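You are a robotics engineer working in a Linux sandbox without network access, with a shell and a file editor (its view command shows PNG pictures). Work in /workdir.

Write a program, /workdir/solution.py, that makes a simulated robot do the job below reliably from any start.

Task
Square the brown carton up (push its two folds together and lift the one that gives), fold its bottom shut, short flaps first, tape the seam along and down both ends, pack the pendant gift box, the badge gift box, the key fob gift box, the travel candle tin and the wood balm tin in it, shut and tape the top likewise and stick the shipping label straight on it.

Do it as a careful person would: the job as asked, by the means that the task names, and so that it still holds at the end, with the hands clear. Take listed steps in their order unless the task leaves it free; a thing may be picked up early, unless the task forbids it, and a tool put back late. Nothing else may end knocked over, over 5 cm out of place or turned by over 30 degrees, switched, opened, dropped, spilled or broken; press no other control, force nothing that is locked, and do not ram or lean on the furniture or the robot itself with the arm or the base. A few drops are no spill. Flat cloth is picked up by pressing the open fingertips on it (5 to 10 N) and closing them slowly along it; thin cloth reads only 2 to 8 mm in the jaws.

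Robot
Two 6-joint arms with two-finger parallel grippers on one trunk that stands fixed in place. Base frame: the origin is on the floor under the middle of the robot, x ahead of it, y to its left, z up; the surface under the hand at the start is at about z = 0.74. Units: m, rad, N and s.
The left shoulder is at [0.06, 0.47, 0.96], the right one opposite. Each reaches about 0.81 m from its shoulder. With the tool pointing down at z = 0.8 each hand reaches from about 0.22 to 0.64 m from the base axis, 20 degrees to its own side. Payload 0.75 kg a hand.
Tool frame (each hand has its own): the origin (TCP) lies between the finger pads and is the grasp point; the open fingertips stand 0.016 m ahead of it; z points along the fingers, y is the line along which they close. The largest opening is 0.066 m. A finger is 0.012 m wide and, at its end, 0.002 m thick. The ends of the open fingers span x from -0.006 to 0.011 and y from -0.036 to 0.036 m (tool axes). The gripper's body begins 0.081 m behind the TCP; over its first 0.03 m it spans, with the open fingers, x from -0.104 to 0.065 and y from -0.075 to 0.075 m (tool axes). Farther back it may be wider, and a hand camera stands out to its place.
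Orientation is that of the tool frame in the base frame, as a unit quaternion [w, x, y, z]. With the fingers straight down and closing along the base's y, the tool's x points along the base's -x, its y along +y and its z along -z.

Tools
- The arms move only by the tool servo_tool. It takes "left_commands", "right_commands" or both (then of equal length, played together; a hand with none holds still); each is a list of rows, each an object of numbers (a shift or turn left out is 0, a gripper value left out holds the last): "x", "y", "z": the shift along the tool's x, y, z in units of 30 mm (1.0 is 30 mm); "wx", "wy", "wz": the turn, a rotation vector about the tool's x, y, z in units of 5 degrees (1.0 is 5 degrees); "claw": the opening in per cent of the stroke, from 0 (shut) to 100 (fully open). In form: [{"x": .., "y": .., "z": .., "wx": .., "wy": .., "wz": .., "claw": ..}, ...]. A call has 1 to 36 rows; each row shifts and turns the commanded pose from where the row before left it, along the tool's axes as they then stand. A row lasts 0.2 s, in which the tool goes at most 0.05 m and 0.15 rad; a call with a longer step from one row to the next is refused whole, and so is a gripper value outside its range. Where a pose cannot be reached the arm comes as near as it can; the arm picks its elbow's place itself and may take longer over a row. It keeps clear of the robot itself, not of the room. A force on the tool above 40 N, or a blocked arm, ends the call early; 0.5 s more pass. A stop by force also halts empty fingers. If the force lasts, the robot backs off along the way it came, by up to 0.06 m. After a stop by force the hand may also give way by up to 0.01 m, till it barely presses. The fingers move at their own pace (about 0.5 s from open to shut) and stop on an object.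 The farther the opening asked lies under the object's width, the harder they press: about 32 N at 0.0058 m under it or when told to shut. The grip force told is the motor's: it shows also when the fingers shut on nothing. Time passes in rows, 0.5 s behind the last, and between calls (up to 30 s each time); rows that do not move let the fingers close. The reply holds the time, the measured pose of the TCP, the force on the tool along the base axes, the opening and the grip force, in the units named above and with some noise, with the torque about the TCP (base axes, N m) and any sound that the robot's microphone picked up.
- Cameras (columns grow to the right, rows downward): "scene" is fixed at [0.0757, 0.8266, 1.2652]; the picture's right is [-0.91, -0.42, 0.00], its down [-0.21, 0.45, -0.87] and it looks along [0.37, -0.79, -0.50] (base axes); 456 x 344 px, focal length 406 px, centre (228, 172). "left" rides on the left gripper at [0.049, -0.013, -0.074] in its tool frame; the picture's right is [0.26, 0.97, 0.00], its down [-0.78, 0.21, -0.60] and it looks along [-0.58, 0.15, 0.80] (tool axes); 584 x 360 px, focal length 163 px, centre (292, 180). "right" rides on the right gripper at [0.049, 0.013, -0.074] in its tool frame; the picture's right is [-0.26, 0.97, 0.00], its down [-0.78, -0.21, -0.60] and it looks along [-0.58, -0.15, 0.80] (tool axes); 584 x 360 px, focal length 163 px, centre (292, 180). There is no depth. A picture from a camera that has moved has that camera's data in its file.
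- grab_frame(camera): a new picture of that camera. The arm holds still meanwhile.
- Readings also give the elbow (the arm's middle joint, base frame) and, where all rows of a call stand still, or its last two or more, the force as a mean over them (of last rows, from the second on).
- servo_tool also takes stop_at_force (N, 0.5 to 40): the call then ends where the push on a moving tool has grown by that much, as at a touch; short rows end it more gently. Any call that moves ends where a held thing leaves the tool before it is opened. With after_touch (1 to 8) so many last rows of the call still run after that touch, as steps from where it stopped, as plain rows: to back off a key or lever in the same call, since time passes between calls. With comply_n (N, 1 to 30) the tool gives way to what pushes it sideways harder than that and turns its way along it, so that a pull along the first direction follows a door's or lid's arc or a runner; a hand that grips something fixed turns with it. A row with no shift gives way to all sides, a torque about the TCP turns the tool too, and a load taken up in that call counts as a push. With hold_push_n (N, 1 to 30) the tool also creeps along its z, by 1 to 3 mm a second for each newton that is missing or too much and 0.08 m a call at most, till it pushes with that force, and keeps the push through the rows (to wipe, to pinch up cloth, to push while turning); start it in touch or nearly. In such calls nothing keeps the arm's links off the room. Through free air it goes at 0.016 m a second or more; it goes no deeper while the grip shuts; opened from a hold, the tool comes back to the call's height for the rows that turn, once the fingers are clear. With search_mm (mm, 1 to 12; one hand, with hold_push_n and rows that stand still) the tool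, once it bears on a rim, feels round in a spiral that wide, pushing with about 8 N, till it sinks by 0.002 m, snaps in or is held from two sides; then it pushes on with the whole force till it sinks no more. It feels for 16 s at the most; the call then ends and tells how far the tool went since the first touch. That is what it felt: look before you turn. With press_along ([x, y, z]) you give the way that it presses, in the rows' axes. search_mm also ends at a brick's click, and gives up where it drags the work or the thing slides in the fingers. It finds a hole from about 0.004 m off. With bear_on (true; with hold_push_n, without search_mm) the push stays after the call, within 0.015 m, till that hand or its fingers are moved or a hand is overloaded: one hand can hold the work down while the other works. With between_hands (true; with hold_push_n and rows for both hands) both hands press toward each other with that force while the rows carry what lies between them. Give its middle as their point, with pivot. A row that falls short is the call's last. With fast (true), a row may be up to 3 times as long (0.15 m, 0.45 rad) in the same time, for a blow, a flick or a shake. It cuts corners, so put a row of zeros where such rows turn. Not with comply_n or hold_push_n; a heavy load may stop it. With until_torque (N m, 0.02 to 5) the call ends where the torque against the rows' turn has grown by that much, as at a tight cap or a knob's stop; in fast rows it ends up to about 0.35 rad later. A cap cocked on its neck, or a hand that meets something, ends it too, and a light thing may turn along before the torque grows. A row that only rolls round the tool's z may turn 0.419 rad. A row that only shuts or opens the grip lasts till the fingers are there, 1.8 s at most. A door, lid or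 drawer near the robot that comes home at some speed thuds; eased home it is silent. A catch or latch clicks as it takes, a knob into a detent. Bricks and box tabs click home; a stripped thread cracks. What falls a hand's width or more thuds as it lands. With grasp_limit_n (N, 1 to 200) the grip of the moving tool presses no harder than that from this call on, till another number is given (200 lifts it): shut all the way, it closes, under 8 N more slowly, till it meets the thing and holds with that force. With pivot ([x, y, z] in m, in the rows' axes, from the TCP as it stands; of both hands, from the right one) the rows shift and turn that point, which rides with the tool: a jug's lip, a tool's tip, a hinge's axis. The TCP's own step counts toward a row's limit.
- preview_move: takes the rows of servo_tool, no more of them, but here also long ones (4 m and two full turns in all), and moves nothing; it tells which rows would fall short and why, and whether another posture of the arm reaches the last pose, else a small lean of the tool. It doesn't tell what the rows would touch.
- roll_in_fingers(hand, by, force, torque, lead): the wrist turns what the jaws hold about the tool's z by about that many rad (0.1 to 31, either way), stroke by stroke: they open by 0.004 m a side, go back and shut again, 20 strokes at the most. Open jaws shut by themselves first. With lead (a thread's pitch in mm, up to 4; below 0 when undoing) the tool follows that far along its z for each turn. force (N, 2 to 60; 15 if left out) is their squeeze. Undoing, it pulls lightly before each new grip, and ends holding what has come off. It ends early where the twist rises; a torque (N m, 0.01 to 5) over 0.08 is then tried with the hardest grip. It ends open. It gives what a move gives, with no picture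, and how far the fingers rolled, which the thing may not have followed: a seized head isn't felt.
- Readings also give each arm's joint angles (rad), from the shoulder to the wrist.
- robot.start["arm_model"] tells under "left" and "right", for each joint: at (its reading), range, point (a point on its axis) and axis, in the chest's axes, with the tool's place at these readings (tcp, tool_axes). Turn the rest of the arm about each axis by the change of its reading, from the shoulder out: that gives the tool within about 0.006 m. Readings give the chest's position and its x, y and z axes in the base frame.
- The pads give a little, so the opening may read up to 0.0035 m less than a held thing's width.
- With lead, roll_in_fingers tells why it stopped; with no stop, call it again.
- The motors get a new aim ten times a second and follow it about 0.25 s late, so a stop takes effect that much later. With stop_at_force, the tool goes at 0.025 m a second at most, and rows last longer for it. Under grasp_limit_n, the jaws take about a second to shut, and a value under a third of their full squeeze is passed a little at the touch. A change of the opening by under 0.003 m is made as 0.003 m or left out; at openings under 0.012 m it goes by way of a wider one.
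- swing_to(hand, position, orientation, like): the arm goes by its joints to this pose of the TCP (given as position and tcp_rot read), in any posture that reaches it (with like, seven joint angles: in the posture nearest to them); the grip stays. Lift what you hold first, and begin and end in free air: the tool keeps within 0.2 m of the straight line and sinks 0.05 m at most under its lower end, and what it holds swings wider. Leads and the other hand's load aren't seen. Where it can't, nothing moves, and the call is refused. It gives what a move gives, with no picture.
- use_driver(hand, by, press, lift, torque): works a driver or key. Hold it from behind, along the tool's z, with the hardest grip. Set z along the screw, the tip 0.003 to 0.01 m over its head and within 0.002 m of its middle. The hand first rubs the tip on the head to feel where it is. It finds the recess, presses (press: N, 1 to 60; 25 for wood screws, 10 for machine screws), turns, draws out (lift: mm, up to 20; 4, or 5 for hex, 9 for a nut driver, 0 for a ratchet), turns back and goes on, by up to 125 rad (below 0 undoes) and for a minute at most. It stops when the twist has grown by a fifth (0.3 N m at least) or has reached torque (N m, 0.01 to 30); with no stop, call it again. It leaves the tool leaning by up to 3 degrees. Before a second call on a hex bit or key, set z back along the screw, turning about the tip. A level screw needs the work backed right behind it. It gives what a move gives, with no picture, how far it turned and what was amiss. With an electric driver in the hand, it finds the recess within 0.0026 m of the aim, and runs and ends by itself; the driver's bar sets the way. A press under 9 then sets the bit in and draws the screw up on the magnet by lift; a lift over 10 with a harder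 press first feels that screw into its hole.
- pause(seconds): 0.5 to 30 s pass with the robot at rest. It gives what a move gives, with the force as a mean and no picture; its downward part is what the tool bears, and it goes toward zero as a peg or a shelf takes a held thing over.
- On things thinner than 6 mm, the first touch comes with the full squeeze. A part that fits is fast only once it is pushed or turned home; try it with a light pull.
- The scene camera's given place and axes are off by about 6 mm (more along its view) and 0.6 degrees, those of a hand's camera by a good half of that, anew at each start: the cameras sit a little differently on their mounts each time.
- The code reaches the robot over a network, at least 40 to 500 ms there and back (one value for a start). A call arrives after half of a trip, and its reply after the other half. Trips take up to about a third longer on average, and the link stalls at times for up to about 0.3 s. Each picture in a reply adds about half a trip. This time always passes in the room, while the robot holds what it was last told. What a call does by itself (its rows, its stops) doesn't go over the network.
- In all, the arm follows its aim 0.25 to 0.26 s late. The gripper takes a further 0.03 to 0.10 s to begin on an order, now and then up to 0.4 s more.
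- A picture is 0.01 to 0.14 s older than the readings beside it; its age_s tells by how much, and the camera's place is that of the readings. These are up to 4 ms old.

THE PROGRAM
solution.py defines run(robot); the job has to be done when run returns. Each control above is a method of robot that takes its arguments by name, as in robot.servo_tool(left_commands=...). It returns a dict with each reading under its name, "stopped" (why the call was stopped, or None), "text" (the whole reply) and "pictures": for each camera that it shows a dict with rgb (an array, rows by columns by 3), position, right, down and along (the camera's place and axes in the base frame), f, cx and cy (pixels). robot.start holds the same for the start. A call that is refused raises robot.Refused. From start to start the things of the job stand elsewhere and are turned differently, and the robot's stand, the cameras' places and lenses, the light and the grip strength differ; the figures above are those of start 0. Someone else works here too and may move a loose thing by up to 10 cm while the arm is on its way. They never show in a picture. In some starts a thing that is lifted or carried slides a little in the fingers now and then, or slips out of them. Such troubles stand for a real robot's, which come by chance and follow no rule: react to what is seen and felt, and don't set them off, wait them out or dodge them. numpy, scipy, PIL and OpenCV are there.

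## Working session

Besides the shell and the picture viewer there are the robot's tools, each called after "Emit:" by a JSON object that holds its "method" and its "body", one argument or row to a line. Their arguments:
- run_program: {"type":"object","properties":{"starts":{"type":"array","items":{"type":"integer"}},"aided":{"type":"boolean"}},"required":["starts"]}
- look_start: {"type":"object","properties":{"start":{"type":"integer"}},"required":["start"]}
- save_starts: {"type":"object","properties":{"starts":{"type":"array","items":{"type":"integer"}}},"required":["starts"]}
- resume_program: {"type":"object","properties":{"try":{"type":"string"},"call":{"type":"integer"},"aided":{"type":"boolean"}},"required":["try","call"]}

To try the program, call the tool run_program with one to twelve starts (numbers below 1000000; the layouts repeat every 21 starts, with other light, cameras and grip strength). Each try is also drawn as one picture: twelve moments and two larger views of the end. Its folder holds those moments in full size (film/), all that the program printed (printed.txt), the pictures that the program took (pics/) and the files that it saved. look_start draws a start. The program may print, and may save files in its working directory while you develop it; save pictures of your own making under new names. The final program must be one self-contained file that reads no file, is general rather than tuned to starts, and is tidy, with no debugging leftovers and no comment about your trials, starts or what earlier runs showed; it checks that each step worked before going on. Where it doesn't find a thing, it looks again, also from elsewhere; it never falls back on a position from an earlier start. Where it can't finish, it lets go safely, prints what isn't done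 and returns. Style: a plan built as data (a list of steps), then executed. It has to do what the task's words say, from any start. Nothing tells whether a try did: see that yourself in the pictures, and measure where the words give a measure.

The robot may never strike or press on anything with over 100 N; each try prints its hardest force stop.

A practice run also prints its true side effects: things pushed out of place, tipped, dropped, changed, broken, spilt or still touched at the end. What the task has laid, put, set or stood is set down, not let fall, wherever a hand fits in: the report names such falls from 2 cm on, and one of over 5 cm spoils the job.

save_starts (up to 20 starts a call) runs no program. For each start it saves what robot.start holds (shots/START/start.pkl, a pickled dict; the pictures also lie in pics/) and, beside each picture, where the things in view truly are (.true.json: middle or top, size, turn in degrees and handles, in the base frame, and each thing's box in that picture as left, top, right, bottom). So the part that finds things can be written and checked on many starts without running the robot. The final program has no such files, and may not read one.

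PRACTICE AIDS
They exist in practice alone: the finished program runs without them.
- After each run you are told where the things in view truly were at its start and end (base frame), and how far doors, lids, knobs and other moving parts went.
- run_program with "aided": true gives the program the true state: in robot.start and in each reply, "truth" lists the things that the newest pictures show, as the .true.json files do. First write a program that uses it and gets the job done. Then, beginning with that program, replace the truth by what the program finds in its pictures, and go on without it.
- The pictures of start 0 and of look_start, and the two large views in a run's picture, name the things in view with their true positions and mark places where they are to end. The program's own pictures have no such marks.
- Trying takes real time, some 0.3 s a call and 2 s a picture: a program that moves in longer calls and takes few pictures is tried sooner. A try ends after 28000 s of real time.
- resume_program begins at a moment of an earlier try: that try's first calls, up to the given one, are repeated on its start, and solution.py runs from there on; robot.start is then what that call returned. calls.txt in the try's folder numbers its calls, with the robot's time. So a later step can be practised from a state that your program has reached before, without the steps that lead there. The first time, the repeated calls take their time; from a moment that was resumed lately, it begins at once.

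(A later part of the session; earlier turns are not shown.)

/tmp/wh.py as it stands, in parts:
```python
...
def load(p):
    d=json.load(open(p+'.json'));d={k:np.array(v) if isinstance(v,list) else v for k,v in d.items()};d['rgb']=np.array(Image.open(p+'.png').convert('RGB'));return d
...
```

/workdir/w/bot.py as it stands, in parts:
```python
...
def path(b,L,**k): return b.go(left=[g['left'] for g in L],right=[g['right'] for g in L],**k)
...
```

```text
truly, at the end (base frame, m): brown carton middle [0.452, -0.027, 0.792], turned -41.0 degrees; shipping label middle [0.423, -0.066, 0.845], turned -131.0 degrees; red tape gun middle [0.457, -0.279, 0.769], turned 6.0 degrees; label feeder middle [0.577, 0.353, 0.777], turned -60.0 degrees; brown carton back top flap middle [0.381, -0.118, 0.843], turned to 90.3 degrees (shut 90.0, open 0.0); brown carton back wall middle [0.356, -0.146, 0.792], turned to 92.5 degrees (shut 90.0, open 0.0); brown carton right top flap middle [0.459, -0.137, 0.834], turned to 97.2 degrees (shut 90.0, open 0.0); brown carton right wall middle [0.488, -0.161, 0.792], turned to 87.5 degrees (shut 90.0, open 0.0); brown carton front top flap middle [0.427, -0.056, 0.843], turned to 90.5 degrees (shut 90.0, open 0.0); brown carton left top flap middle [0.349, -0.037, 0.834], turned to 98.1 degrees (shut 90.0, open 0.0)
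truly, parts that move: brown carton back bottom flap turns from 90 (shut) to 0 (open) degrees: 0 at the start, 0 to 90.5 on the way, 90.2 at the end; brown carton front bottom flap turns from 90 (shut) to 0 (open) degrees: 0 at the start, 0 to 90.5 on the way, 90.2 at the end; brown carton back wall turns from 90 (shut) to 0 (open) degrees: 178 at the start, 45 to 178 on the way, 92.5 at the end; brown carton left bottom flap turns from 90 (shut) to 0 (open) degrees: 0 at the start, 0 to 172 on the way, 92.6 at the end; brown carton left top flap turns from 90 (shut) to 0 (open) degrees: 0 at the start, 0 to 172 on the way, 98.1 at the end; brown carton left wall turns from 90 (shut) to 0 (open) degrees: 2 at the start, 2 to 135 on the way, 87.5 at the end; brown carton back top flap turns from 90 (shut) to 0 (open) degrees: 0 at the start, -79.4 to 90.6 on the way, 90.3 at the end; brown carton front top flap turns from 90 (shut) to 0 (open) degrees: 0 at the start, -76.7 to 90.5 on the way, 90.5 at the end
The carton is packed, taped and labelled.

start 153: the program ran to its end; ended at 1079 s after 712 calls; force stops 0; side effects: none; picture: runs/116_start153/film.png
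truly, at the start (base frame, m): brown carton middle [0.425, 0.105, 0.742], turned -90.0 degrees; pendant gift box middle [0.31, 0.295, 0.753], turned -86.0 degrees; brown carton inside top [0.38, 0.105, 0.818], turned -90.0 degrees; badge gift box middle [0.315, 0.39, 0.756], turned -96.0 degrees; key fob gift box middle [0.395, 0.3, 0.751], turned -93.0 degrees; travel candle tin middle [0.405, 0.4, 0.759], turned -90.0 degrees; wood balm tin middle [0.435, -0.39, 0.752], turned -90.0 degrees; shipping label middle [0.54, 0.34, 0.815], turned -90.0 degrees; brown carton back bottom flap middle [0.336, -0.045, 0.751], turned to 0.0 degrees (shut 90.0, open 0.0); brown carton back wall middle [0.425, -0.045, 0.751], turned to 178.0 degrees (shut 90.0, open 0.0); brown carton front bottom flap middle [0.336, 0.105, 0.742], turned to 0.0 degrees (shut 90.0, open 0.0); brown carton left bottom flap middle [0.34, 0.14, 0.748], turned to 0.0 degrees (shut 90.0, open 0.0); brown carton back top flap middle [0.514, -0.045, 0.751], turned to 0.0 degrees (shut 90.0, open 0.0); label feeder middle [0.566, 0.34, 0.777], turned -90.0 degrees; brown carton left wall middle [0.425, 0.14, 0.748], turned to 2.0 degrees (shut 90.0, open 0.0); brown carton front top flap middle [0.514, 0.105, 0.742], turned to 0.0 degrees (shut 90.0, open 0.0)
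truly, at the end (base frame, m): brown carton middle [0.465, -0.029, 0.792], turned -45.0 degrees; shipping label middle [0.437, -0.064, 0.845], turned -134.0 degrees; red tape gun middle [0.453, -0.282, 0.769], turned 5.0 degrees; label feeder middle [0.566, 0.34, 0.777], turned -90.0 degrees; brown carton back top flap middle [0.388, -0.116, 0.843], turned to 90.3 degrees (shut 90.0, open 0.0); brown carton back wall middle [0.362, -0.143, 0.792], turned to 92.6 degrees (shut 90.0, open 0.0); brown carton front top flap middle [0.438, -0.056, 0.843], turned to 90.4 degrees (shut 90.0, open 0.0); brown carton left top flap middle [0.362, -0.033, 0.835], turned to 95.7 degrees (shut 90.0, open 0.0)
truly, parts that move: brown carton back bottom flap turns from 90 (shut) to 0 (open) degrees: 0 at the start, 0 to 90.5 on the way, 90 at the end; brown carton back wall turns from 90 (shut) to 0 (open) degrees: 178 at the start, 45 to 178 on the way, 92.6 at the end; brown carton front bottom flap turns from 90 (shut) to 0 (open) degrees: 0 at the start, 0 to 90.5 on the way, 90 at the end; brown carton left bottom flap turns from 90 (shut) to 0 (open) degrees: 0 at the start, 0 to 172 on the way, 92.6 at the end; brown carton back top flap turns from 90 (shut) to 0 (open) degrees: 0 at the start, -82.2 to 90.5 on the way, 90.3 at the end; brown carton left wall turns from 90 (shut) to 0 (open) degrees: 2 at the start, 2 to 135 on the way, 87.4 at the end; brown carton front top flap turns from 90 (shut) to 0 (open) degrees: 0 at the start, -78.7 to 90.5 on the way, 90.4 at the end; brown carton left top flap turns from 90 (shut) to 0 (open) degrees: 0 at the start, 0 to 172 on the way, 95.7 at the end
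The carton is packed, taped and labelled.

start 159: the program ran to its end; ended at 1336 s after 854 calls; force stops 0; side effects: none; picture: runs/116_start159/film.png
truly, at the start (base frame, m): brown carton middle [0.425, 0.105, 0.742], turned -90.0 degrees; pendant gift box middle [0.31, 0.295, 0.753], turned -86.0 degrees; brown carton inside top [0.38, 0.105, 0.818], turned -90.0 degrees; badge gift box middle [0.315, 0.39, 0.756], turned -96.0 degrees; key fob gift box middle [0.395, 0.3, 0.751], turned -93.0 degrees; travel candle tin middle [0.405, 0.4, 0.759], turned -90.0 degrees; wood balm tin middle [0.435, -0.39, 0.752], turned -90.0 degrees; shipping label middle [0.54, 0.34, 0.815], turned -90.0 degrees; brown carton back bottom flap middle [0.336, -0.045, 0.751], turned to 0.0 degrees (shut 90.0, open 0.0); brown carton back wall middle [0.425, -0.045, 0.751], turned to 178.0 degrees (shut 90.0, open 0.0); brown carton front bottom flap middle [0.336, 0.105, 0.742], turned to 0.0 degrees (shut 90.0, open 0.0); brown carton back top flap middle [0.514, -0.045, 0.751], turned to 0.0 degrees (shut 90.0, open 0.0); brown carton left bottom flap middle [0.34, 0.14, 0.748], turned to 0.0 degrees (shut 90.0, open 0.0); label feeder middle [0.566, 0.34, 0.777], turned -90.0 degrees; brown carton left wall middle [0.425, 0.14, 0.748], turned to 2.0 degrees (shut 90.0, open 0.0); brown carton front top flap middle [0.514, 0.105, 0.742], turned to 0.0 degrees (shut 90.0, open 0.0)
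truly, at the end (base frame, m): brown carton middle [0.45, -0.028, 0.792], turned -42.0 degrees; shipping label middle [0.42, -0.067, 0.845], turned -131.0 degrees; red tape gun middle [0.443, -0.294, 0.769], turned 3.0 degrees; label feeder middle [0.566, 0.34, 0.777], turned -90.0 degrees; brown carton back top flap middle [0.378, -0.119, 0.843], turned to 90.3 degrees (shut 90.0, open 0.0); brown carton back wall middle [0.352, -0.147, 0.792], turned to 92.5 degrees (shut 90.0, open 0.0); brown carton right top flap middle [0.455, -0.138, 0.836], turned to 95.5 degrees (shut 90.0, open 0.0); brown carton right wall middle [0.484, -0.162, 0.792], turned to 87.5 degrees (shut 90.0, open 0.0); brown carton front top flap middle [0.424, -0.057, 0.843], turned to 90.5 degrees (shut 90.0, open 0.0); brown carton left top flap middle [0.347, -0.037, 0.834], turned to 97.3 degrees (shut 90.0, open 0.0)
truly, parts that move: brown carton back bottom flap turns from 90 (shut) to 0 (open) degrees: 0 at the start, 0 to 90.6 on the way, 90 at the end; brown carton back wall turns from 90 (shut) to 0 (open) degrees: 178 at the start, 45 to 178 on the way, 92.5 at the end; brown carton front bottom flap turns from 90 (shut) to 0 (open) degrees: 0 at the start, 0 to 90.5 on the way, 90.2 at the end; brown carton back top flap turns from 90 (shut) to 0 (open) degrees: 0 at the start, -78.7 to 90.5 on the way, 90.3 at the end; brown carton left bottom flap turns from 90 (shut) to 0 (open) degrees: 0 at the start, 0 to 172 on the way, 94.7 at the end; brown carton left wall turns from 90 (shut) to 0 (open) degrees: 2 at the start, 2 to 135 on the way, 87.5 at the end; brown carton front top flap turns from 90 (shut) to 0 (open) degrees: 0 at the start, -76.6 to 90.5 on the way, 90.5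 at the end; brown carton left top flap turns from 90 (shut) to 0 (open) degrees: 0 at the start, 0 to 172 on the way, 97.3 at the end
Could not tape the bottom: the tape does not stick all the way.
The carton is packed, taped and labelled.

start 165: the program ran to its end; ended at 1450 s after 771 calls; force stops 1, the hardest at 40 N; side effects: none; picture: runs/116_start165/film.png
truly, at the start (base frame, m): brown carton middle [0.425, 0.105, 0.742], turned -90.0 degrees; pendant gift box middle [0.31, 0.295, 0.753], turned -86.0 degrees; brown carton inside top [0.38, 0.105, 0.818], turned -90.0 degrees; badge gift box middle [0.315, 0.39, 0.756], turned -96.0 degrees; key fob gift box middle [0.395, 0.3, 0.751], turned -93.0 degrees; travel candle tin middle [0.405, 0.4, 0.759], turned -90.0 degrees; wood balm tin middle [0.435, -0.39, 0.752], turned -90.0 degrees; shipping label middle [0.54, 0.34, 0.815], turned -90.0 degrees; brown carton back bottom flap middle [0.336, -0.045, 0.751], turned to 0.0 degrees (shut 90.0, open 0.0); brown carton back wall middle [0.425, -0.045, 0.751], turned to 178.0 degrees (shut 90.0, open 0.0); brown carton front bottom flap middle [0.336, 0.105, 0.742], turned to 0.0 degrees (shut 90.0, open 0.0); brown carton back top flap middle [0.514, -0.045, 0.751], turned to 0.0 degrees (shut 90.0, open 0.0); brown carton left bottom flap middle [0.34, 0.14, 0.748], turned to 0.0 degrees (shut 90.0, open 0.0); brown carton left wall middle [0.425, 0.14, 0.748], turned to 2.0 degrees (shut 90.0, open 0.0); brown carton front top flap middle [0.514, 0.105, 0.742], turned to 0.0 degrees (shut 90.0, open 0.0); brown carton left top flap middle [0.51, 0.14, 0.748], turned to 0.0 degrees (shut 90.0, open 0.0)
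truly, at the end (base frame, m): brown carton middle [0.467, -0.028, 0.792], turned -44.0 degrees; shipping label middle [0.437, -0.062, 0.845], turned -134.0 degrees; red tape gun middle [0.463, -0.273, 0.769], turned 7.0 degrees; label feeder middle [0.566, 0.34, 0.777], turned -90.0 degrees; brown carton back top flap middle [0.391, -0.115, 0.843], turned to 90.3 degrees (shut 90.0, open 0.0); brown carton back wall middle [0.364, -0.142, 0.792], turned to 92.4 degrees (shut 90.0, open 0.0); brown carton front top flap middle [0.44, -0.056, 0.843], turned to 90.5 degrees (shut 90.0, open 0.0); brown carton left top flap middle [0.363, -0.033, 0.834], turned to 97.9 degrees (shut 90.0, open 0.0)
truly, parts that move: brown carton back bottom flap turns from 90 (shut) to 0 (open) degrees: 0 at the start, 0 to 90.6 on the way, 90.4 at the end; brown carton back wall turns from 90 (shut) to 0 (open) degrees: 178 at the start, 45 to 178 on the way, 92.4 at the end; brown carton front bottom flap turns from 90 (shut) to 0 (open) degrees: 0 at the start, 0 to 90.6 on the way, 90.2 at the end; brown carton back top flap turns from 90 (shut) to 0 (open) degrees: 0 at the start, -80.9 to 90.5 on the way, 90.3 at the end; brown carton left bottom flap turns from 90 (shut) to 0 (open) degrees: 0 at the start, 0 to 172 on the way, 95.5 at the end; brown carton left wall turns from 90 (shut) to 0 (open) degrees: 2 at the start, 2 to 135 on the way, 87.6 at the end; brown carton front top flap turns from 90 (shut) to 0 (open) degrees: 0 at the start, -77.2 to 90.5 on the way, 90.5 at the end; brown carton left top flap turns from 90 (shut) to 0 (open) degrees: 0 at the start, 0 to 172 on the way, 97.9 at the end
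The carton is packed, taped and labelled.

start 168: the program ran to its end; ended at 1261 s after 880 calls; force stops 1, the hardest at 40 N; side effects: none; picture: runs/116_start168/film.png
truly, at the start (base frame, m): brown carton middle [0.369, 0.123, 0.742], turned -97.0 degrees; pendant gift box middle [0.305, 0.301, 0.753], turned -88.0 degrees; brown carton inside top [0.325, 0.128, 0.818], turned -97.0 degrees; badge gift box middle [0.337, 0.39, 0.756], turned -115.0 degrees; key fob gift box middle [0.374, 0.298, 0.751], turned -90.0 degrees; travel candle tin middle [0.453, 0.42, 0.759], turned -74.0 degrees; wood balm tin middle [0.322, -0.409, 0.752], turned -76.0 degrees; shipping label middle [0.559, 0.384, 0.815], turned -76.0 degrees; brown carton back bottom flap middle [0.262, -0.015, 0.751], turned to 0.0 degrees (shut 90.0, open 0.0); brown carton back wall middle [0.35, -0.026, 0.751], turned to 178.0 degrees (shut 90.0, open 0.0); brown carton front bottom flap middle [0.281, 0.133, 0.742], turned to 0.0 degrees (shut 90.0, open 0.0); brown carton back top flap middle [0.439, -0.037, 0.751], turned to 0.0 degrees (shut 90.0, open 0.0); brown carton left bottom flap middle [0.289, 0.168, 0.748], turned to 0.0 degrees (shut 90.0, open 0.0); brown carton left wall middle [0.373, 0.157, 0.748], turned to 2.0 degrees (shut 90.0, open 0.0); brown carton front top flap middle [0.457, 0.112, 0.742], turned to 0.0 degrees (shut 90.0, open 0.0); label feeder middle [0.584, 0.39, 0.777], turned -76.0 degrees
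truly, at the end (base frame, m): brown carton middle [0.498, -0.015, 0.792], turned -55.0 degrees; wood balm tin middle [0.42, -0.072, 0.809], turned -7.0 degrees; shipping label middle [0.559, 0.384, 0.815], turned -76.0 degrees; red tape gun middle [0.455, -0.287, 0.769], turned 9.0 degrees; label feeder middle [0.584, 0.39, 0.777], turned -76.0 degrees; brown carton right top flap middle [0.478, -0.123, 0.835], turned to 96.6 degrees (shut 90.0, open 0.0); brown carton back top flap middle [0.407, -0.086, 0.843], turned to 90.4 degrees (shut 90.0, open 0.0); brown carton back wall middle [0.376, -0.108, 0.792], turned to 92.6 degrees (shut 90.0, open 0.0); brown carton right wall middle [0.501, -0.153, 0.792], turned to 87.4 degrees (shut 90.0, open 0.0); brown carton right bottom flap middle [0.478, -0.123, 0.748], turned to 94.3 degrees (shut 90.0, open 0.0); brown carton front top flap middle [0.467, -0.037, 0.843], turned to 90.5 degrees (shut 90.0, open 0.0); brown carton left wall middle [0.373, 0.03, 0.792], turned to 87.4 degrees (shut 90.0, open 0.0)
truly, parts that move: brown carton back bottom flap turns from 90 (shut) to 0 (open) degrees: 0 at the start, 0 to 90.5 on the way, 90 at the end; brown carton back wall turns from 90 (shut) to 0 (open) degrees: 178 at the start, 45 to 178 on the way, 92.6 at the end; brown carton front bottom flap turns from 90 (shut) to 0 (open) degrees: 0 at the start, 0 to 90.5 on the way, 90.2 at the end; brown carton back top flap turns from 90 (shut) to 0 (open) degrees: 0 at the start, -78.8 to 90.5 on the way, 90.4 at the end; brown carton left bottom flap turns from 90 (shut) to 0 (open) degrees: 0 at the start, 0 to 172 on the way, 94.6 at the end; brown carton left wall turns from 90 (shut) to 0 (open) degrees: 2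 at the start, 2 to 135 on the way, 87.4 at the end; brown carton front top flap turns from 90 (shut) to 0 (open) degrees: 0 at the start, -77 to 90.5 on the way, 90.5 at the end; brown carton left top flap turns from 90 (shut) to 0 (open) degrees: 0 at the start, 0 to 172 on the way, 96.3 at the end
Could not pack the wood balm tin: the wood balm tin has been moved.
Could not tape the top: the tape does not stick all the way.
Could not tape the top: stopped in row 8 (right hand): the held thing left the tool; the commanded pose is now the measured one.
Could not tape the top: the right arm cannot reach [0.31 0.13 1.  ].
Not done: tape the top; lay the label on; press the label down

start 169: the program ran to its end; ended at 1071 s after 716 calls; force stops 0; side effects: none; picture: runs/116_start169/film.png
truly, at the start (base frame, m): brown carton middle [0.396, 0.104, 0.742], turned -77.0 degrees; pendant gift box middle [0.313, 0.293, 0.753], turned -87.0 degrees; brown carton inside top [0.353, 0.094, 0.818], turned -77.0 degrees; badge gift box middle [0.294, 0.399, 0.756], turned -114.0 degrees; key fob gift box middle [0.428, 0.289, 0.751], turned -84.0 degrees; travel candle tin middle [0.387, 0.386, 0.759], turned -90.0 degrees; wood balm tin middle [0.414, -0.441, 0.752], turned -93.0 degrees; shipping label middle [0.516, 0.389, 0.815], turned -98.0 degrees; brown carton back bottom flap middle [0.345, -0.062, 0.751], turned to 0.0 degrees (shut 90.0, open 0.0); brown carton front bottom flap middle [0.31, 0.084, 0.742], turned to 0.0 degrees (shut 90.0, open 0.0); brown carton left bottom flap middle [0.306, 0.119, 0.748], turned to 0.0 degrees (shut 90.0, open 0.0); brown carton back wall middle [0.431, -0.041, 0.751], turned to 178.0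 degrees (shut 90.0, open 0.0); brown carton left wall middle [0.388, 0.139, 0.748], turned to 2.0 degrees (shut 90.0, open 0.0); label feeder middle [0.542, 0.386, 0.777], turned -98.0 degrees; brown carton left top flap middle [0.471, 0.158, 0.748], turned to 0.0 degrees (shut 90.0, open 0.0); brown carton back top flap middle [0.518, -0.021, 0.751], turned to 0.0 degrees (shut 90.0, open 0.0)
truly, at the end (base frame, m): brown carton middle [0.451, -0.027, 0.792], turned -43.0 degrees; shipping label middle [0.423, -0.066, 0.845], turned -132.0 degrees; red tape gun middle [0.457, -0.276, 0.769], turned 7.0 degrees; label feeder middle [0.542, 0.386, 0.777], turned -98.0 degrees; brown carton back top flap middle [0.378, -0.116, 0.843], turned to 90.3 degrees (shut 90.0, open 0.0); brown carton back wall middle [0.352, -0.144, 0.792], turned to 92.5 degrees (shut 90.0, open 0.0); brown carton right top flap middle [0.455, -0.137, 0.836], turned to 95.2 degrees (shut 90.0, open 0.0); brown carton right wall middle [0.484, -0.162, 0.792], turned to 87.5 degrees (shut 90.0, open 0.0); brown carton front top flap middle [0.426, -0.055, 0.843], turned to 90.4 degrees (shut 90.0, open 0.0); brown carton left top flap middle [0.348, -0.034, 0.835], turned to 95.9 degrees (shut 90.0, open 0.0)
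truly, parts that move: brown carton back bottom flap turns from 90 (shut) to 0 (open) degrees: 0 at the start, 0 to 90.5 on the way, 90 at the end; brown carton front bottom flap turns from 90 (shut) to 0 (open) degrees: 0 at the start, 0 to 90.5 on the way, 90.2 at the end; brown carton left bottom flap turns from 90 (shut) to 0 (open) degrees: 0 at the start, 0 to 172 on the way, 91.4 at the end; brown carton back wall turns from 90 (shut) to 0 (open) degrees: 178 at the start, 45 to 178 on the way, 92.5 at the end; brown carton left wall turns from 90 (shut) to 0 (open) degrees: 2 at the start, 2 to 135 on the way, 87.5 at the end; brown carton left top flap turns from 90 (shut) to 0 (open) degrees: 0 at the start, 0 to 172 on the way, 95.9 at the end; brown carton back top flap turns from 90 (shut) to 0 (open) degrees: 0 at the start, -78.8 to 90.5 on the way, 90.3 at the end; brown carton front top flap turns from 90 (shut) to 0 (open) degrees: 0 at the start, -77.8 to 90.5 on the way, 90.4 at the end
Could not pack the pendant gift box: the pendant gift box has been moved.
The carton is packed, taped and labelled.

start 170: the program ran to its end; ended at 1083 s after 727 calls; force stops 0; side effects: none; picture: runs/116_start170/film.png
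truly, at the start (base frame, m): brown carton middle [0.48, 0.103, 0.742], turned -115.0 degrees; pendant gift box middle [0.355, 0.309, 0.753], turned -100.0 degrees; brown carton inside top [0.44, 0.122, 0.818], turned -115.0 degrees; badge gift box middle [0.441, 0.414, 0.756], turned -115.0 degrees; key fob gift box middle [0.484, 0.3, 0.751], turned -106.0 degrees; travel candle tin middle [0.577, 0.385, 0.759], turned -77.0 degrees; wood balm tin middle [0.595, -0.412, 0.752], turned -123.0 degrees; shipping label middle [0.675, 0.254, 0.815], turned -87.0 degrees; brown carton left bottom flap middle [0.419, 0.171, 0.748], turned to 0.0 degrees (shut 90.0, open 0.0); brown carton back bottom flap middle [0.336, 0.005, 0.751], turned to 0.0 degrees (shut 90.0, open 0.0); brown carton back wall middle [0.416, -0.033, 0.751], turned to 178.0 degrees (shut 90.0, open 0.0); brown carton front bottom flap middle [0.4, 0.141, 0.742], turned to 0.0 degrees (shut 90.0, open 0.0); brown carton back top flap middle [0.496, -0.071, 0.751], turned to 0.0 degrees (shut 90.0, open 0.0); brown carton left wall middle [0.496, 0.135, 0.748], turned to 2.0 degrees (shut 90.0, open 0.0); brown carton front top flap middle [0.561, 0.065, 0.742], turned to 0.0 degrees (shut 90.0, open 0.0); brown carton left top flap middle [0.572, 0.098, 0.748], turned to 0.0 degrees (shut 90.0, open 0.0)
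truly, at the end (base frame, m): brown carton middle [0.46, -0.036, 0.792], turned -45.0 degrees; shipping label middle [0.429, -0.073, 0.845], turned -134.0 degrees; red tape gun middle [0.499, -0.279, 0.769], turned 7.0 degrees; brown carton back top flap middle [0.383, -0.123, 0.843], turned to 90.3 degrees (shut 90.0, open 0.0); brown carton back wall middle [0.356, -0.15, 0.792], turned to 92.6 degrees (shut 90.0, open 0.0); brown carton right wall middle [0.487, -0.172, 0.792], turned to 87.4 degrees (shut 90.0, open 0.0); brown carton front top flap middle [0.433, -0.063, 0.843], turned to 90.5 degrees (shut 90.0, open 0.0); brown carton left top flap middle [0.356, -0.04, 0.835], turned to 96.2 degrees (shut 90.0, open 0.0)
truly, parts that move: brown carton left bottom flap turns from 90 (shut) to 0 (open) degrees: 0 at the start, 0 to 172 on the way, 92.7 at the end; brown carton back bottom flap turns from 90 (shut) to 0 (open) degrees: 0 at the start, 0 to 90.5 on the way, 90.3 at the end; brown carton back wall turns from 90 (shut) to 0 (open) degrees: 178 at the start, 45 to 178 on the way, 92.6 at the end; brown carton front bottom flap turns from 90 (shut) to 0 (open) degrees: 0 at the start, 0 to 90.5 on the way, 90.2 at the end; brown carton back top flap turns from 90 (shut) to 0 (open) degrees: 0 at the start, -80.1 to 90.5 on the way, 90.3 at the end; brown carton left wall turns from 90 (shut) to 0 (open) degrees: 2 at the start, 2 to 135 on the way, 87.4 at the end; brown carton front top flap turns from 90 (shut) to 0 (open) degrees: 0 at the start, -78.1 to 90.5 on the way, 90.5 at the end; brown carton left top flap turns from 90 (shut) to 0 (open) degrees: 0 at the start, 0 to 172 on the way, 96.2 at the end
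Could not pack the travel candle tin: the travel candle tin has been moved.
The carton is packed, taped and labelled.

start 171: the program ran to its end; ended at 1258 s after 855 calls; force stops 0; side effects: none; picture: runs/116_start171/film.png
truly, at the start (base frame, m): brown carton middle [0.391, 0.121, 0.742], turned -74.0 degrees; pendant gift box middle [0.346, 0.309, 0.753], turned -72.0 degrees; brown carton inside top [0.349, 0.109, 0.818], turned -74.0 degrees; badge gift box middle [0.292, 0.403, 0.756], turned -103.0 degrees; key fob gift box middle [0.441, 0.336, 0.751], turned -98.0 degrees; travel candle tin middle [0.418, 0.423, 0.759], turned -100.0 degrees; wood balm tin middle [0.551, -0.4, 0.752], turned -93.0 degrees; shipping label middle [0.555, 0.34, 0.815], turned -60.0 degrees; brown carton back bottom flap middle [0.348, -0.047, 0.751], turned to 0.0 degrees (shut 90.0, open 0.0); brown carton front bottom flap middle [0.306, 0.097, 0.742], turned to 0.0 degrees (shut 90.0, open 0.0); brown carton left bottom flap middle [0.3, 0.131, 0.748], turned to 0.0 degrees (shut 90.0, open 0.0); brown carton back wall middle [0.433, -0.023, 0.751], turned to 178.0 degrees (shut 90.0, open 0.0); brown carton left wall middle [0.382, 0.155, 0.748], turned to 2.0 degrees (shut 90.0, open 0.0); brown carton back top flap middle [0.518, 0.002, 0.751], turned to 0.0 degrees (shut 90.0, open 0.0); brown carton front top flap middle [0.477, 0.146, 0.742], turned to 0.0 degrees (shut 90.0, open 0.0); brown carton left top flap middle [0.463, 0.179, 0.748], turned to 0.0 degrees (shut 90.0, open 0.0)
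truly, at the end (base frame, m): brown carton middle [0.456, -0.021, 0.792], turned -41.0 degrees; shipping label middle [0.43, -0.058, 0.845], turned -131.0 degrees; red tape gun middle [0.462, -0.288, 0.769], turned 4.0 degrees; label feeder middle [0.577, 0.353, 0.777], turned -60.0 degrees; brown carton back wall middle [0.359, -0.141, 0.792], turned to 92.5 degrees (shut 90.0, open 0.0); brown carton back top flap middle [0.384, -0.112, 0.843], turned to 90.4 degrees (shut 90.0, open 0.0); brown carton right top flap middle [0.462, -0.131, 0.834], turned to 97.6 degrees (shut 90.0, open 0.0); brown carton right wall middle [0.492, -0.155, 0.792], turned to 87.5 degrees (shut 90.0, open 0.0); brown carton back bottom flap middle [0.384, -0.112, 0.742], turned to 90.0 degrees (shut 90.0, open 0.0); brown carton front top flap middle [0.431, -0.05, 0.843], turned to 90.5 degrees (shut 90.0, open 0.0); brown carton left top flap middle [0.353, -0.031, 0.835], turned to 96.3 degrees (shut 90.0, open 0.0)
truly, parts that move: brown carton back bottom flap turns from 90 (shut) to 0 (open) degrees: 0 at the start, 0 to 90.5 on the way, 90 at the end; brown carton front bottom flap turns from 90 (shut) to 0 (open) degrees: 0 at the start, 0 to 90.5 on the way, 90 at the end; brown carton left bottom flap turns from 90 (shut) to 0 (open) degrees: 0 at the start, 0 to 172 on the way, 94.7 at the end; brown carton back wall turns from 90 (shut) to 0 (open) degrees: 178 at the start, 45 to 178 on the way, 92.5 at the end; brown carton left wall turns from 90 (shut) to 0 (open) degrees: 2 at the start, 2 to 135 on the way, 87.5 at the end; brown carton back top flap turns from 90 (shut) to 0 (open) degrees: 0 at the start, -82.2 to 90.5 on the way, 90.4 at the end; brown carton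 front top flap turns from 90 (shut) to 0 (open) degrees: 0 at the start, -76.6 to 90.5 on the way, 90.5 at the end; brown carton left top flap turns from 90 (shut) to 0 (open) degrees: 0 at the start, 0 to 172 on the way, 96.3 at the end
Could not tape the bottom: the tape does not stick all the way.
The carton is packed, taped and labelled.

start 180: the program ran to its end; ended at 1215 s after 875 calls; force stops 1, the hardest at 40 N; side effects: none; picture: runs/116_start180/film.png
truly, at the start (base frame, m): brown carton middle [0.425, 0.105, 0.742], turned -90.0 degrees; pendant gift box middle [0.31, 0.295, 0.753], turned -86.0 degrees; brown carton inside top [0.38, 0.105, 0.818], turned -90.0 degrees; badge gift box middle [0.315, 0.39, 0.756], turned -96.0 degrees; key fob gift box middle [0.395, 0.3, 0.751], turned -93.0 degrees; travel candle tin middle [0.405, 0.4, 0.759], turned -90.0 degrees; wood balm tin middle [0.435, -0.39, 0.752], turned -90.0 degrees; shipping label middle [0.54, 0.34, 0.815], turned -90.0 degrees; brown carton back bottom flap middle [0.336, -0.045, 0.751], turned to 0.0 degrees (shut 90.0, open 0.0); brown carton back wall middle [0.425, -0.045, 0.751], turned to 178.0 degrees (shut 90.0, open 0.0); brown carton back top flap middle [0.514, -0.045, 0.751], turned to 0.0 degrees (shut 90.0, open 0.0); brown carton front bottom flap middle [0.336, 0.105, 0.742], turned to 0.0 degrees (shut 90.0, open 0.0); brown carton left bottom flap middle [0.34, 0.14, 0.748], turned to 0.0 degrees (shut 90.0, open 0.0); brown carton left wall middle [0.425, 0.14, 0.748], turned to 2.0 degrees (shut 90.0, open 0.0); brown carton front top flap middle [0.514, 0.105, 0.742], turned to 0.0 degrees (shut 90.0, open 0.0); red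 tape gun middle [0.449, -0.283, 0.769], turned 5.0 degrees
truly, at the end (base frame, m): brown carton middle [0.451, -0.022, 0.792], turned -41.0 degrees; shipping label middle [0.426, -0.062, 0.845], turned -130.0 degrees; red tape gun middle [0.46, -0.277, 0.769], turned 5.0 degrees; label feeder middle [0.566, 0.34, 0.777], turned -90.0 degrees; brown carton back wall middle [0.355, -0.142, 0.792], turned to 92.4 degrees (shut 90.0, open 0.0); brown carton back top flap middle [0.38, -0.113, 0.843], turned to 90.2 degrees (shut 90.0, open 0.0); brown carton right wall middle [0.488, -0.155, 0.792], turned to 87.6 degrees (shut 90.0, open 0.0); brown carton front top flap middle [0.426, -0.051, 0.843], turned to 90.4 degrees (shut 90.0, open 0.0); brown carton left top flap middle [0.348, -0.032, 0.836], turned to 95.3 degrees (shut 90.0, open 0.0)
truly, parts that move: brown carton back bottom flap turns from 90 (shut) to 0 (open) degrees: 0 at the start, 0 to 90.5 on the way, 90.3 at the end; brown carton back wall turns from 90 (shut) to 0 (open) degrees: 178 at the start, 45 to 178 on the way, 92.4 at the end; brown carton back top flap turns from 90 (shut) to 0 (open) degrees: 0 at the start, -78.9 to 90.5 on the way, 90.2 at the end; brown carton front bottom flap turns from 90 (shut) to 0 (open) degrees: 0 at the start, 0 to 90.5 on the way, 90.2 at the end; brown carton left bottom flap turns from 90 (shut) to 0 (open) degrees: 0 at the start, -0.2 to 172 on the way, 92.2 at the end; brown carton left wall turns from 90 (shut) to 0 (open) degrees: 2 at the start, 2 to 135 on the way, 87.6 at the end; brown carton front top flap turns from 90 (shut) to 0 (open) degrees: 0 at the start, -80.2 to 90.5 on the way, 90.4 at the end; brown carton left top flap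 turns from 90 (shut) to 0 (open) degrees: 0 at the start, 0 to 172 on the way, 95.3 at the end
Could not square the carton up: stopped in row 5 (left hand): the arm was blocked (hand on something outside); the commanded pose is now the measured one.
The carton is packed, taped and labelled.
```

```bash
cd /workdir; cat w/ends.py; ls runs/116_start168 runs/116_start168/film; ls runs/116_start168/pics | wc -l; cmp solution.py w/final_116.py; diff w/final_112.py solution.py
```

```text
"""ends.py RUNPREFIX [starts]: per try: last label view, both end views of top tape, both of bottom tape, packed view"""
exec(open('/workdir/w/lib.py').read())
import json
dirs=sorted(glob.glob(f'/workdir/runs/{sys.argv[1]}_*'),key=lambda d:int(d.split('start')[-1]))
if len(sys.argv)>2: dirs=[d for d in dirs if d.split('start')[-1] in sys.argv[2:]]
ims=[];labs=[]
for d in dirs:
    P=[(int(os.path.basename(f).split('_')[0]),os.path.basename(f).split('_')[1][:-5],json.load(open(f)),f[:-5]+'.png') for f in glob.glob(d+'/pics/*.json')];P.sort(key=lambda p:p[:2])
    R=[p for p in P if p[1]=='right'];L=[p for p in P if p[1]=='left']
    # the end views of is_taped: a left picture followed at once by a right one, left camera low and near the carton's left end
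    E=[(a,b) for a,b in zip(P,P[1:]) if a[1]=='left' and b[1]=='right' and b[0]==a[0]+1 and a[2]['position'][0]<.3 and a[2]['position'][1]<.12 and abs(b[2]['position'][0]-.5)<.12 and b[2]['position'][1]<-.15]
    top=[e for e in E if e[0][2]['position'][2]<min(x[0][2]['position'][2] for x in E)+.03][-1];bot=[e for e in E if e[0][2]['position'][2]>max(x[0][2]['position'][2] for x in E)-.03][-1]
    pk=[p for p in R if bot[0][0]<p[0]<top[0][0] and norm(np.subtract(p[2]['position'],(.33,-.02,.94)))<.04 and -.6<p[2]['along'][2]<-.38][-1]
    for p,l in ((bot[0],'bottom'),(bot[1],''),(pk,'packed'),(top[0],'top'),(top[1],''),(R[-1],'label')):
        ims.append(cv2.imread(p[3])[:270,112:472]);labs.append(d.split('start')[-1]+' '+l)
mont(ims,'/workdir/w/a.png',6,.72,labs)
runs/116_start168:
calls.txt
film
film.png
pics
printed.txt
solution.py

runs/116_start168/film:
00_0s.png
01_57s.png
02_119s.png
03_179s.png
04_270s.png
05_414s.png
06_560s.png
07_651s.png
08_726s.png
09_822s.png
10_1065s.png
11_1261s.png
292
202c202
<     "yellow": hue(86, 10, 0.2, 0.7),
---
>     "yellow": hue(86, 10, 0.2, 0.55),
207a208
> TABLE_TINT = vec(0, 0.05, 0.21)  # how far its log colours lie below red, for a picture too bright to show that
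221a223
>         burnt_out = ramp(logs[..., 0], *np.log((252, 259)))
223a226
>         self.u += burnt_out * (self.v < 0) * np.clip(3 * self.u, 0, 0.2)  # pink loses its red first
237c240,242
<         return np.median(logs[near], 0)
---
>         colour = np.median(logs[near], 0)
>         overexposed = colour[0] > np.log(256)
>         return np.minimum(colour, colour[0] - TABLE_TINT) if overexposed else colour
507,508c512,514
<             others = [self.match(view, slide(rough, (0, 0, yaw))) for yaw in (0, 25, -25, 90)]
<             share, pose = best_of([(share, pose)] + others)
---
>             guesses = [slide(rough, (0, 0, yaw)) for yaw in (0, 25, -25, 90)]
>             guesses += [shift(way * 0.012) @ rough for way in (X, -X, Y, -Y)]
>             share, pose = best_of([(share, pose)] + [self.match(view, guess) for guess in guesses])
1258c1264
<     if apart(job.carton.deck(), to)[0] > 0.02:
---
>     if apart(job.carton.deck(), to)[0] > 0.03:
1427c1433
<     """Roll the tape on along the top."""
---
>     """Roll the tape on along the top, at the height where the roller feels it."""
1429,1434c1435,1447
<     rig.move(rolling(job, spots[0], clear=0.008), step=0.015)
<     see_gun(job)
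<     rig.move(rolling(job, spots[0], clear=0.008))
<     rig.settle("right")
<     rig.move(rolling(job, spots[0]), rolling(job, spots[0], 6), step=0.004)
<     rig.move(*[rolling(job, spot, 6) for spot in spots[1:]], step=0.007)
---
>     for inward in (0, 0.007, 0.014):
>         first = replace(spots[0], along_seam=spots[0].along_seam + inward)
>         rig.move(rolling(job, first, clear=0.008), step=0.015)
>         see_gun(job)
>         rig.move(rolling(job, first, clear=0.008))
>         rig.settle("right")
>         rig.move(rolling(job, first), rolling(job, first, 6), step=0.004)
>         slid_off_the_edge = norm(rig.miss("right")[:2]) > 0.01
>         if not slid_off_the_edge:
>             break
>         rig.move(rolling(job, spots[0], clear=0.015), step=0.008)
>     felt = np.clip(rig.miss("right")[2], -0.01, 0)
>     rig.move(*[rolling(job, spot, 6, felt) for spot in [first] + spots[1:]], step=0.007)
1505c1518
<     stroke(job, SEAM[4:])
---
>     stroke(job, SEAM[4:] + [replace(SEAM[-1], along_seam=0.103)])
```

View /workdir/runs/116_start168/film.png

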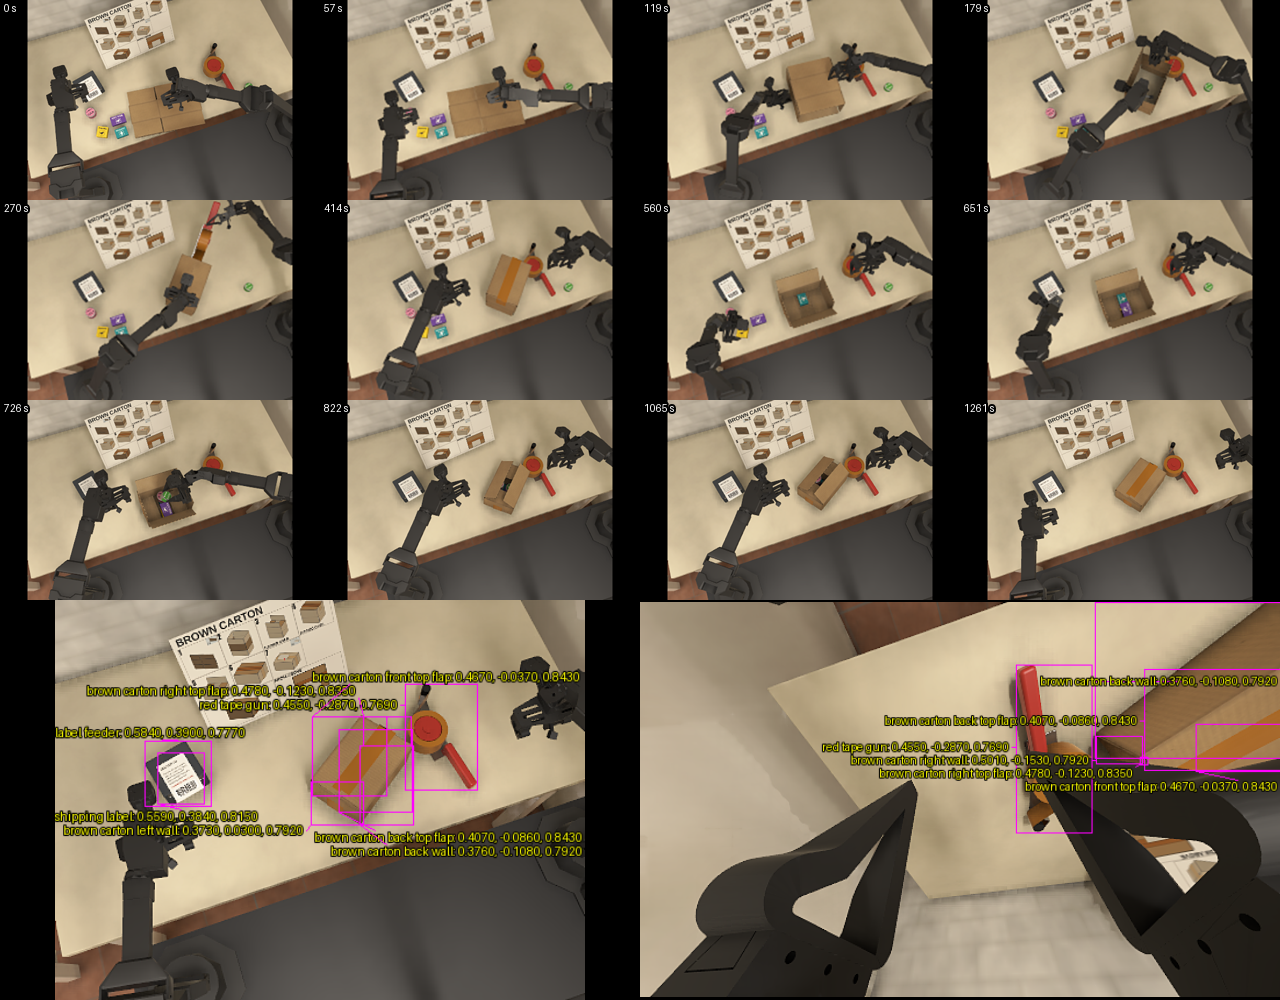

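```bash
cd /workdir; cat runs/116_start168/printed.txt; sed -n '560,880p' runs/116_start168/calls.txt | cut -c1-110 | awk 'NR<=12'; echo; grep -c . runs/116_start168/calls.txt; cat w/gunseq.py | head -30; cat w/mont.py
```

```text
Could not pack the wood balm tin: the wood balm tin has been moved.
Could not tape the top: the tape does not stick all the way.
Could not tape the top: stopped in row 8 (right hand): the held thing left the tool; the commanded pose is now the measured one.
Could not tape the top: the right arm cannot reach [0.31 0.13 1.  ].
Not done: tape the top; lay the label on; press the label down
560 845.1 s servo_tool
561 845.2 s grab_frame
562 847.1 s servo_tool
563 848.0 s swing_to
564 848.8 s swing_to
565 855.7 s servo_tool
566 857.0 s servo_tool
567 857.1 s grab_frame
568 861.7 s servo_tool
569 864.8 s servo_tool
570 865.8 s servo_tool
571 865.9 s grab_frame

880
exec(open('/workdir/w/lib.py').read())
from scipy.optimize import least_squares
for run in sys.argv[1:]:
    print(run)
    for v in loadviews(run):
        g=v.truth.get('red tape gun')
        if not g or v.camera!='right' or v.gap['right']>.04: continue
        T=inv(v.tool['right']);c,h=apply(T,np.array(g['centre'])),apply(T,np.array(g['handles'][0]))
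        d=unit(c-h)
        print(v.n,'handle in tool',(h*1e3).round(),'pitch %.1f yaw %.1f'%(np.degrees(np.arctan2(d[2],d[0])),np.degrees(np.arcsin(d[1]))),'gap %.1f'%(v.gap['right']*1e3),'tool',(place(v.tool['right'])*1e3).round())
import sys,cv2,numpy as np
def mont(files,out,cols=2,scale=1.0,labels=None):
    ims=[cv2.imread(f) if isinstance(f,str) else f for f in files]
    ims=[cv2.resize(i,None,fx=scale,fy=scale,interpolation=cv2.INTER_CUBIC if scale>1 else cv2.INTER_AREA) for i in ims]
    h=max(i.shape[0] for i in ims);w=max(i.shape[1] for i in ims)
    rows=(len(ims)+cols-1)//cols
    M=np.zeros((rows*h,cols*w,3),np.uint8)
    for k,i in enumerate(ims):
        r,c=divmod(k,cols);M[r*h:r*h+i.shape[0],c*w:c*w+i.shape[1]]=i
        l=labels[k] if labels else (files[k][-24:] if isinstance(files[k],str) else str(k))
        cv2.putText(M,l,(c*w+3,r*h+12),0,0.42,(0,0,0),3);cv2.putText(M,l,(c*w+3,r*h+12),0,0.42,(0,255,255),1)
    cv2.imwrite(out,M)
if __name__=='__main__':
    mont(sys.argv[4:],sys.argv[1],int(sys.argv[2]),float(sys.argv[3]))
```

```bash
cd /workdir; cat > /tmp/ls.py <<'E'
import sys,glob,json,os
d=f'/workdir/runs/{sys.argv[1]}';a,b=int(sys.argv[2]),int(sys.argv[3])
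P=sorted((int(os.path.basename(f).split('_')[0]),os.path.basename(f)[:-5],json.load(open(f))) for f in glob.glob(d+'/pics/*.json'))
print(' | '.join(f"{n} {[round(x*100) for x in j['position']]}" for k,n,j in P if a<=k<=b))
E
python3 /tmp/ls.py 116_start168 195 300; head -c 600 runs/116_start168/pics/200_*.json
```

```text
202_right [58, -34, 100] | 210_right [58, -34, 102] | 224_right [44, -22, 115] | 239_right [38, -17, 115] | 250_right [12, 5, 103] | 259_right [12, 5, 102] | 273_right [12, 4, 100] | 293_right [50, -28, 116] | 295_right [48, -39, 101] | 299_right [39, -31, 86]head: cannot open 'runs/116_start168/pics/200_*.json' for reading: No such file or directory
```

```bash
cd /workdir; python3 /tmp/ls.py 116_start168 535 880
```

```text
543_left [31, 19, 113] | 544_right [30, -27, 112] | 545_scene [-2, 21, 212] | 587_left [31, 19, 112] | 588_right [30, -27, 112] | 589_scene [-2, 21, 212] | 597_right [39, -31, 94] | 604_right [39, -31, 85] | 610_right [49, -39, 100] | 615_right [56, -35, 91] | 633_right [56, -35, 91] | 651_right [56, -35, 93] | 668_right [44, -23, 106] | 681_right [38, -17, 106] | 689_right [37, -16, 105] | 697_right [37, -16, 106] | 708_right [14, 5, 95] | 726_right [14, 6, 93] | 742_right [14, 5, 91] | 767_right [49, -28, 107] | 769_right [49, -39, 99] | 772_right [40, -31, 86] | 778_left [31, 18, 112] | 779_right [31, -27, 112] | 789_left [31, 19, 112] | 790_right [31, -27, 112] | 791_scene [-2, 21, 212] | 796_right [40, -31, 94] | 798_right [39, -32, 94] | 805_right [39, -32, 85] | 826_left [31, 19, 112] | 827_right [30, -27, 112] | 828_scene [-2, 21, 212] | 836_right [40, -32, 94] | 844_right [39, -32, 85] | 847_right [49, -39, 100] | 851_right [52, -37, 90] | 862_right [52, -37, 91] | 873_right [52, -37, 93]
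```

```bash
cd /workdir/runs/116_start168/pics; python3 /workdir/w/mont.py /workdir/w/a.png 4 0.62 587_left.png 588_right.png 610_right.png 615_right.png 633_right.png 651_right.png 668_right.png 681_right.png 689_right.png 697_right.png 708_right.png 726_right.png 742_right.png 767_right.png 778_left.png 779_right.png
```

```text
(no output)
```

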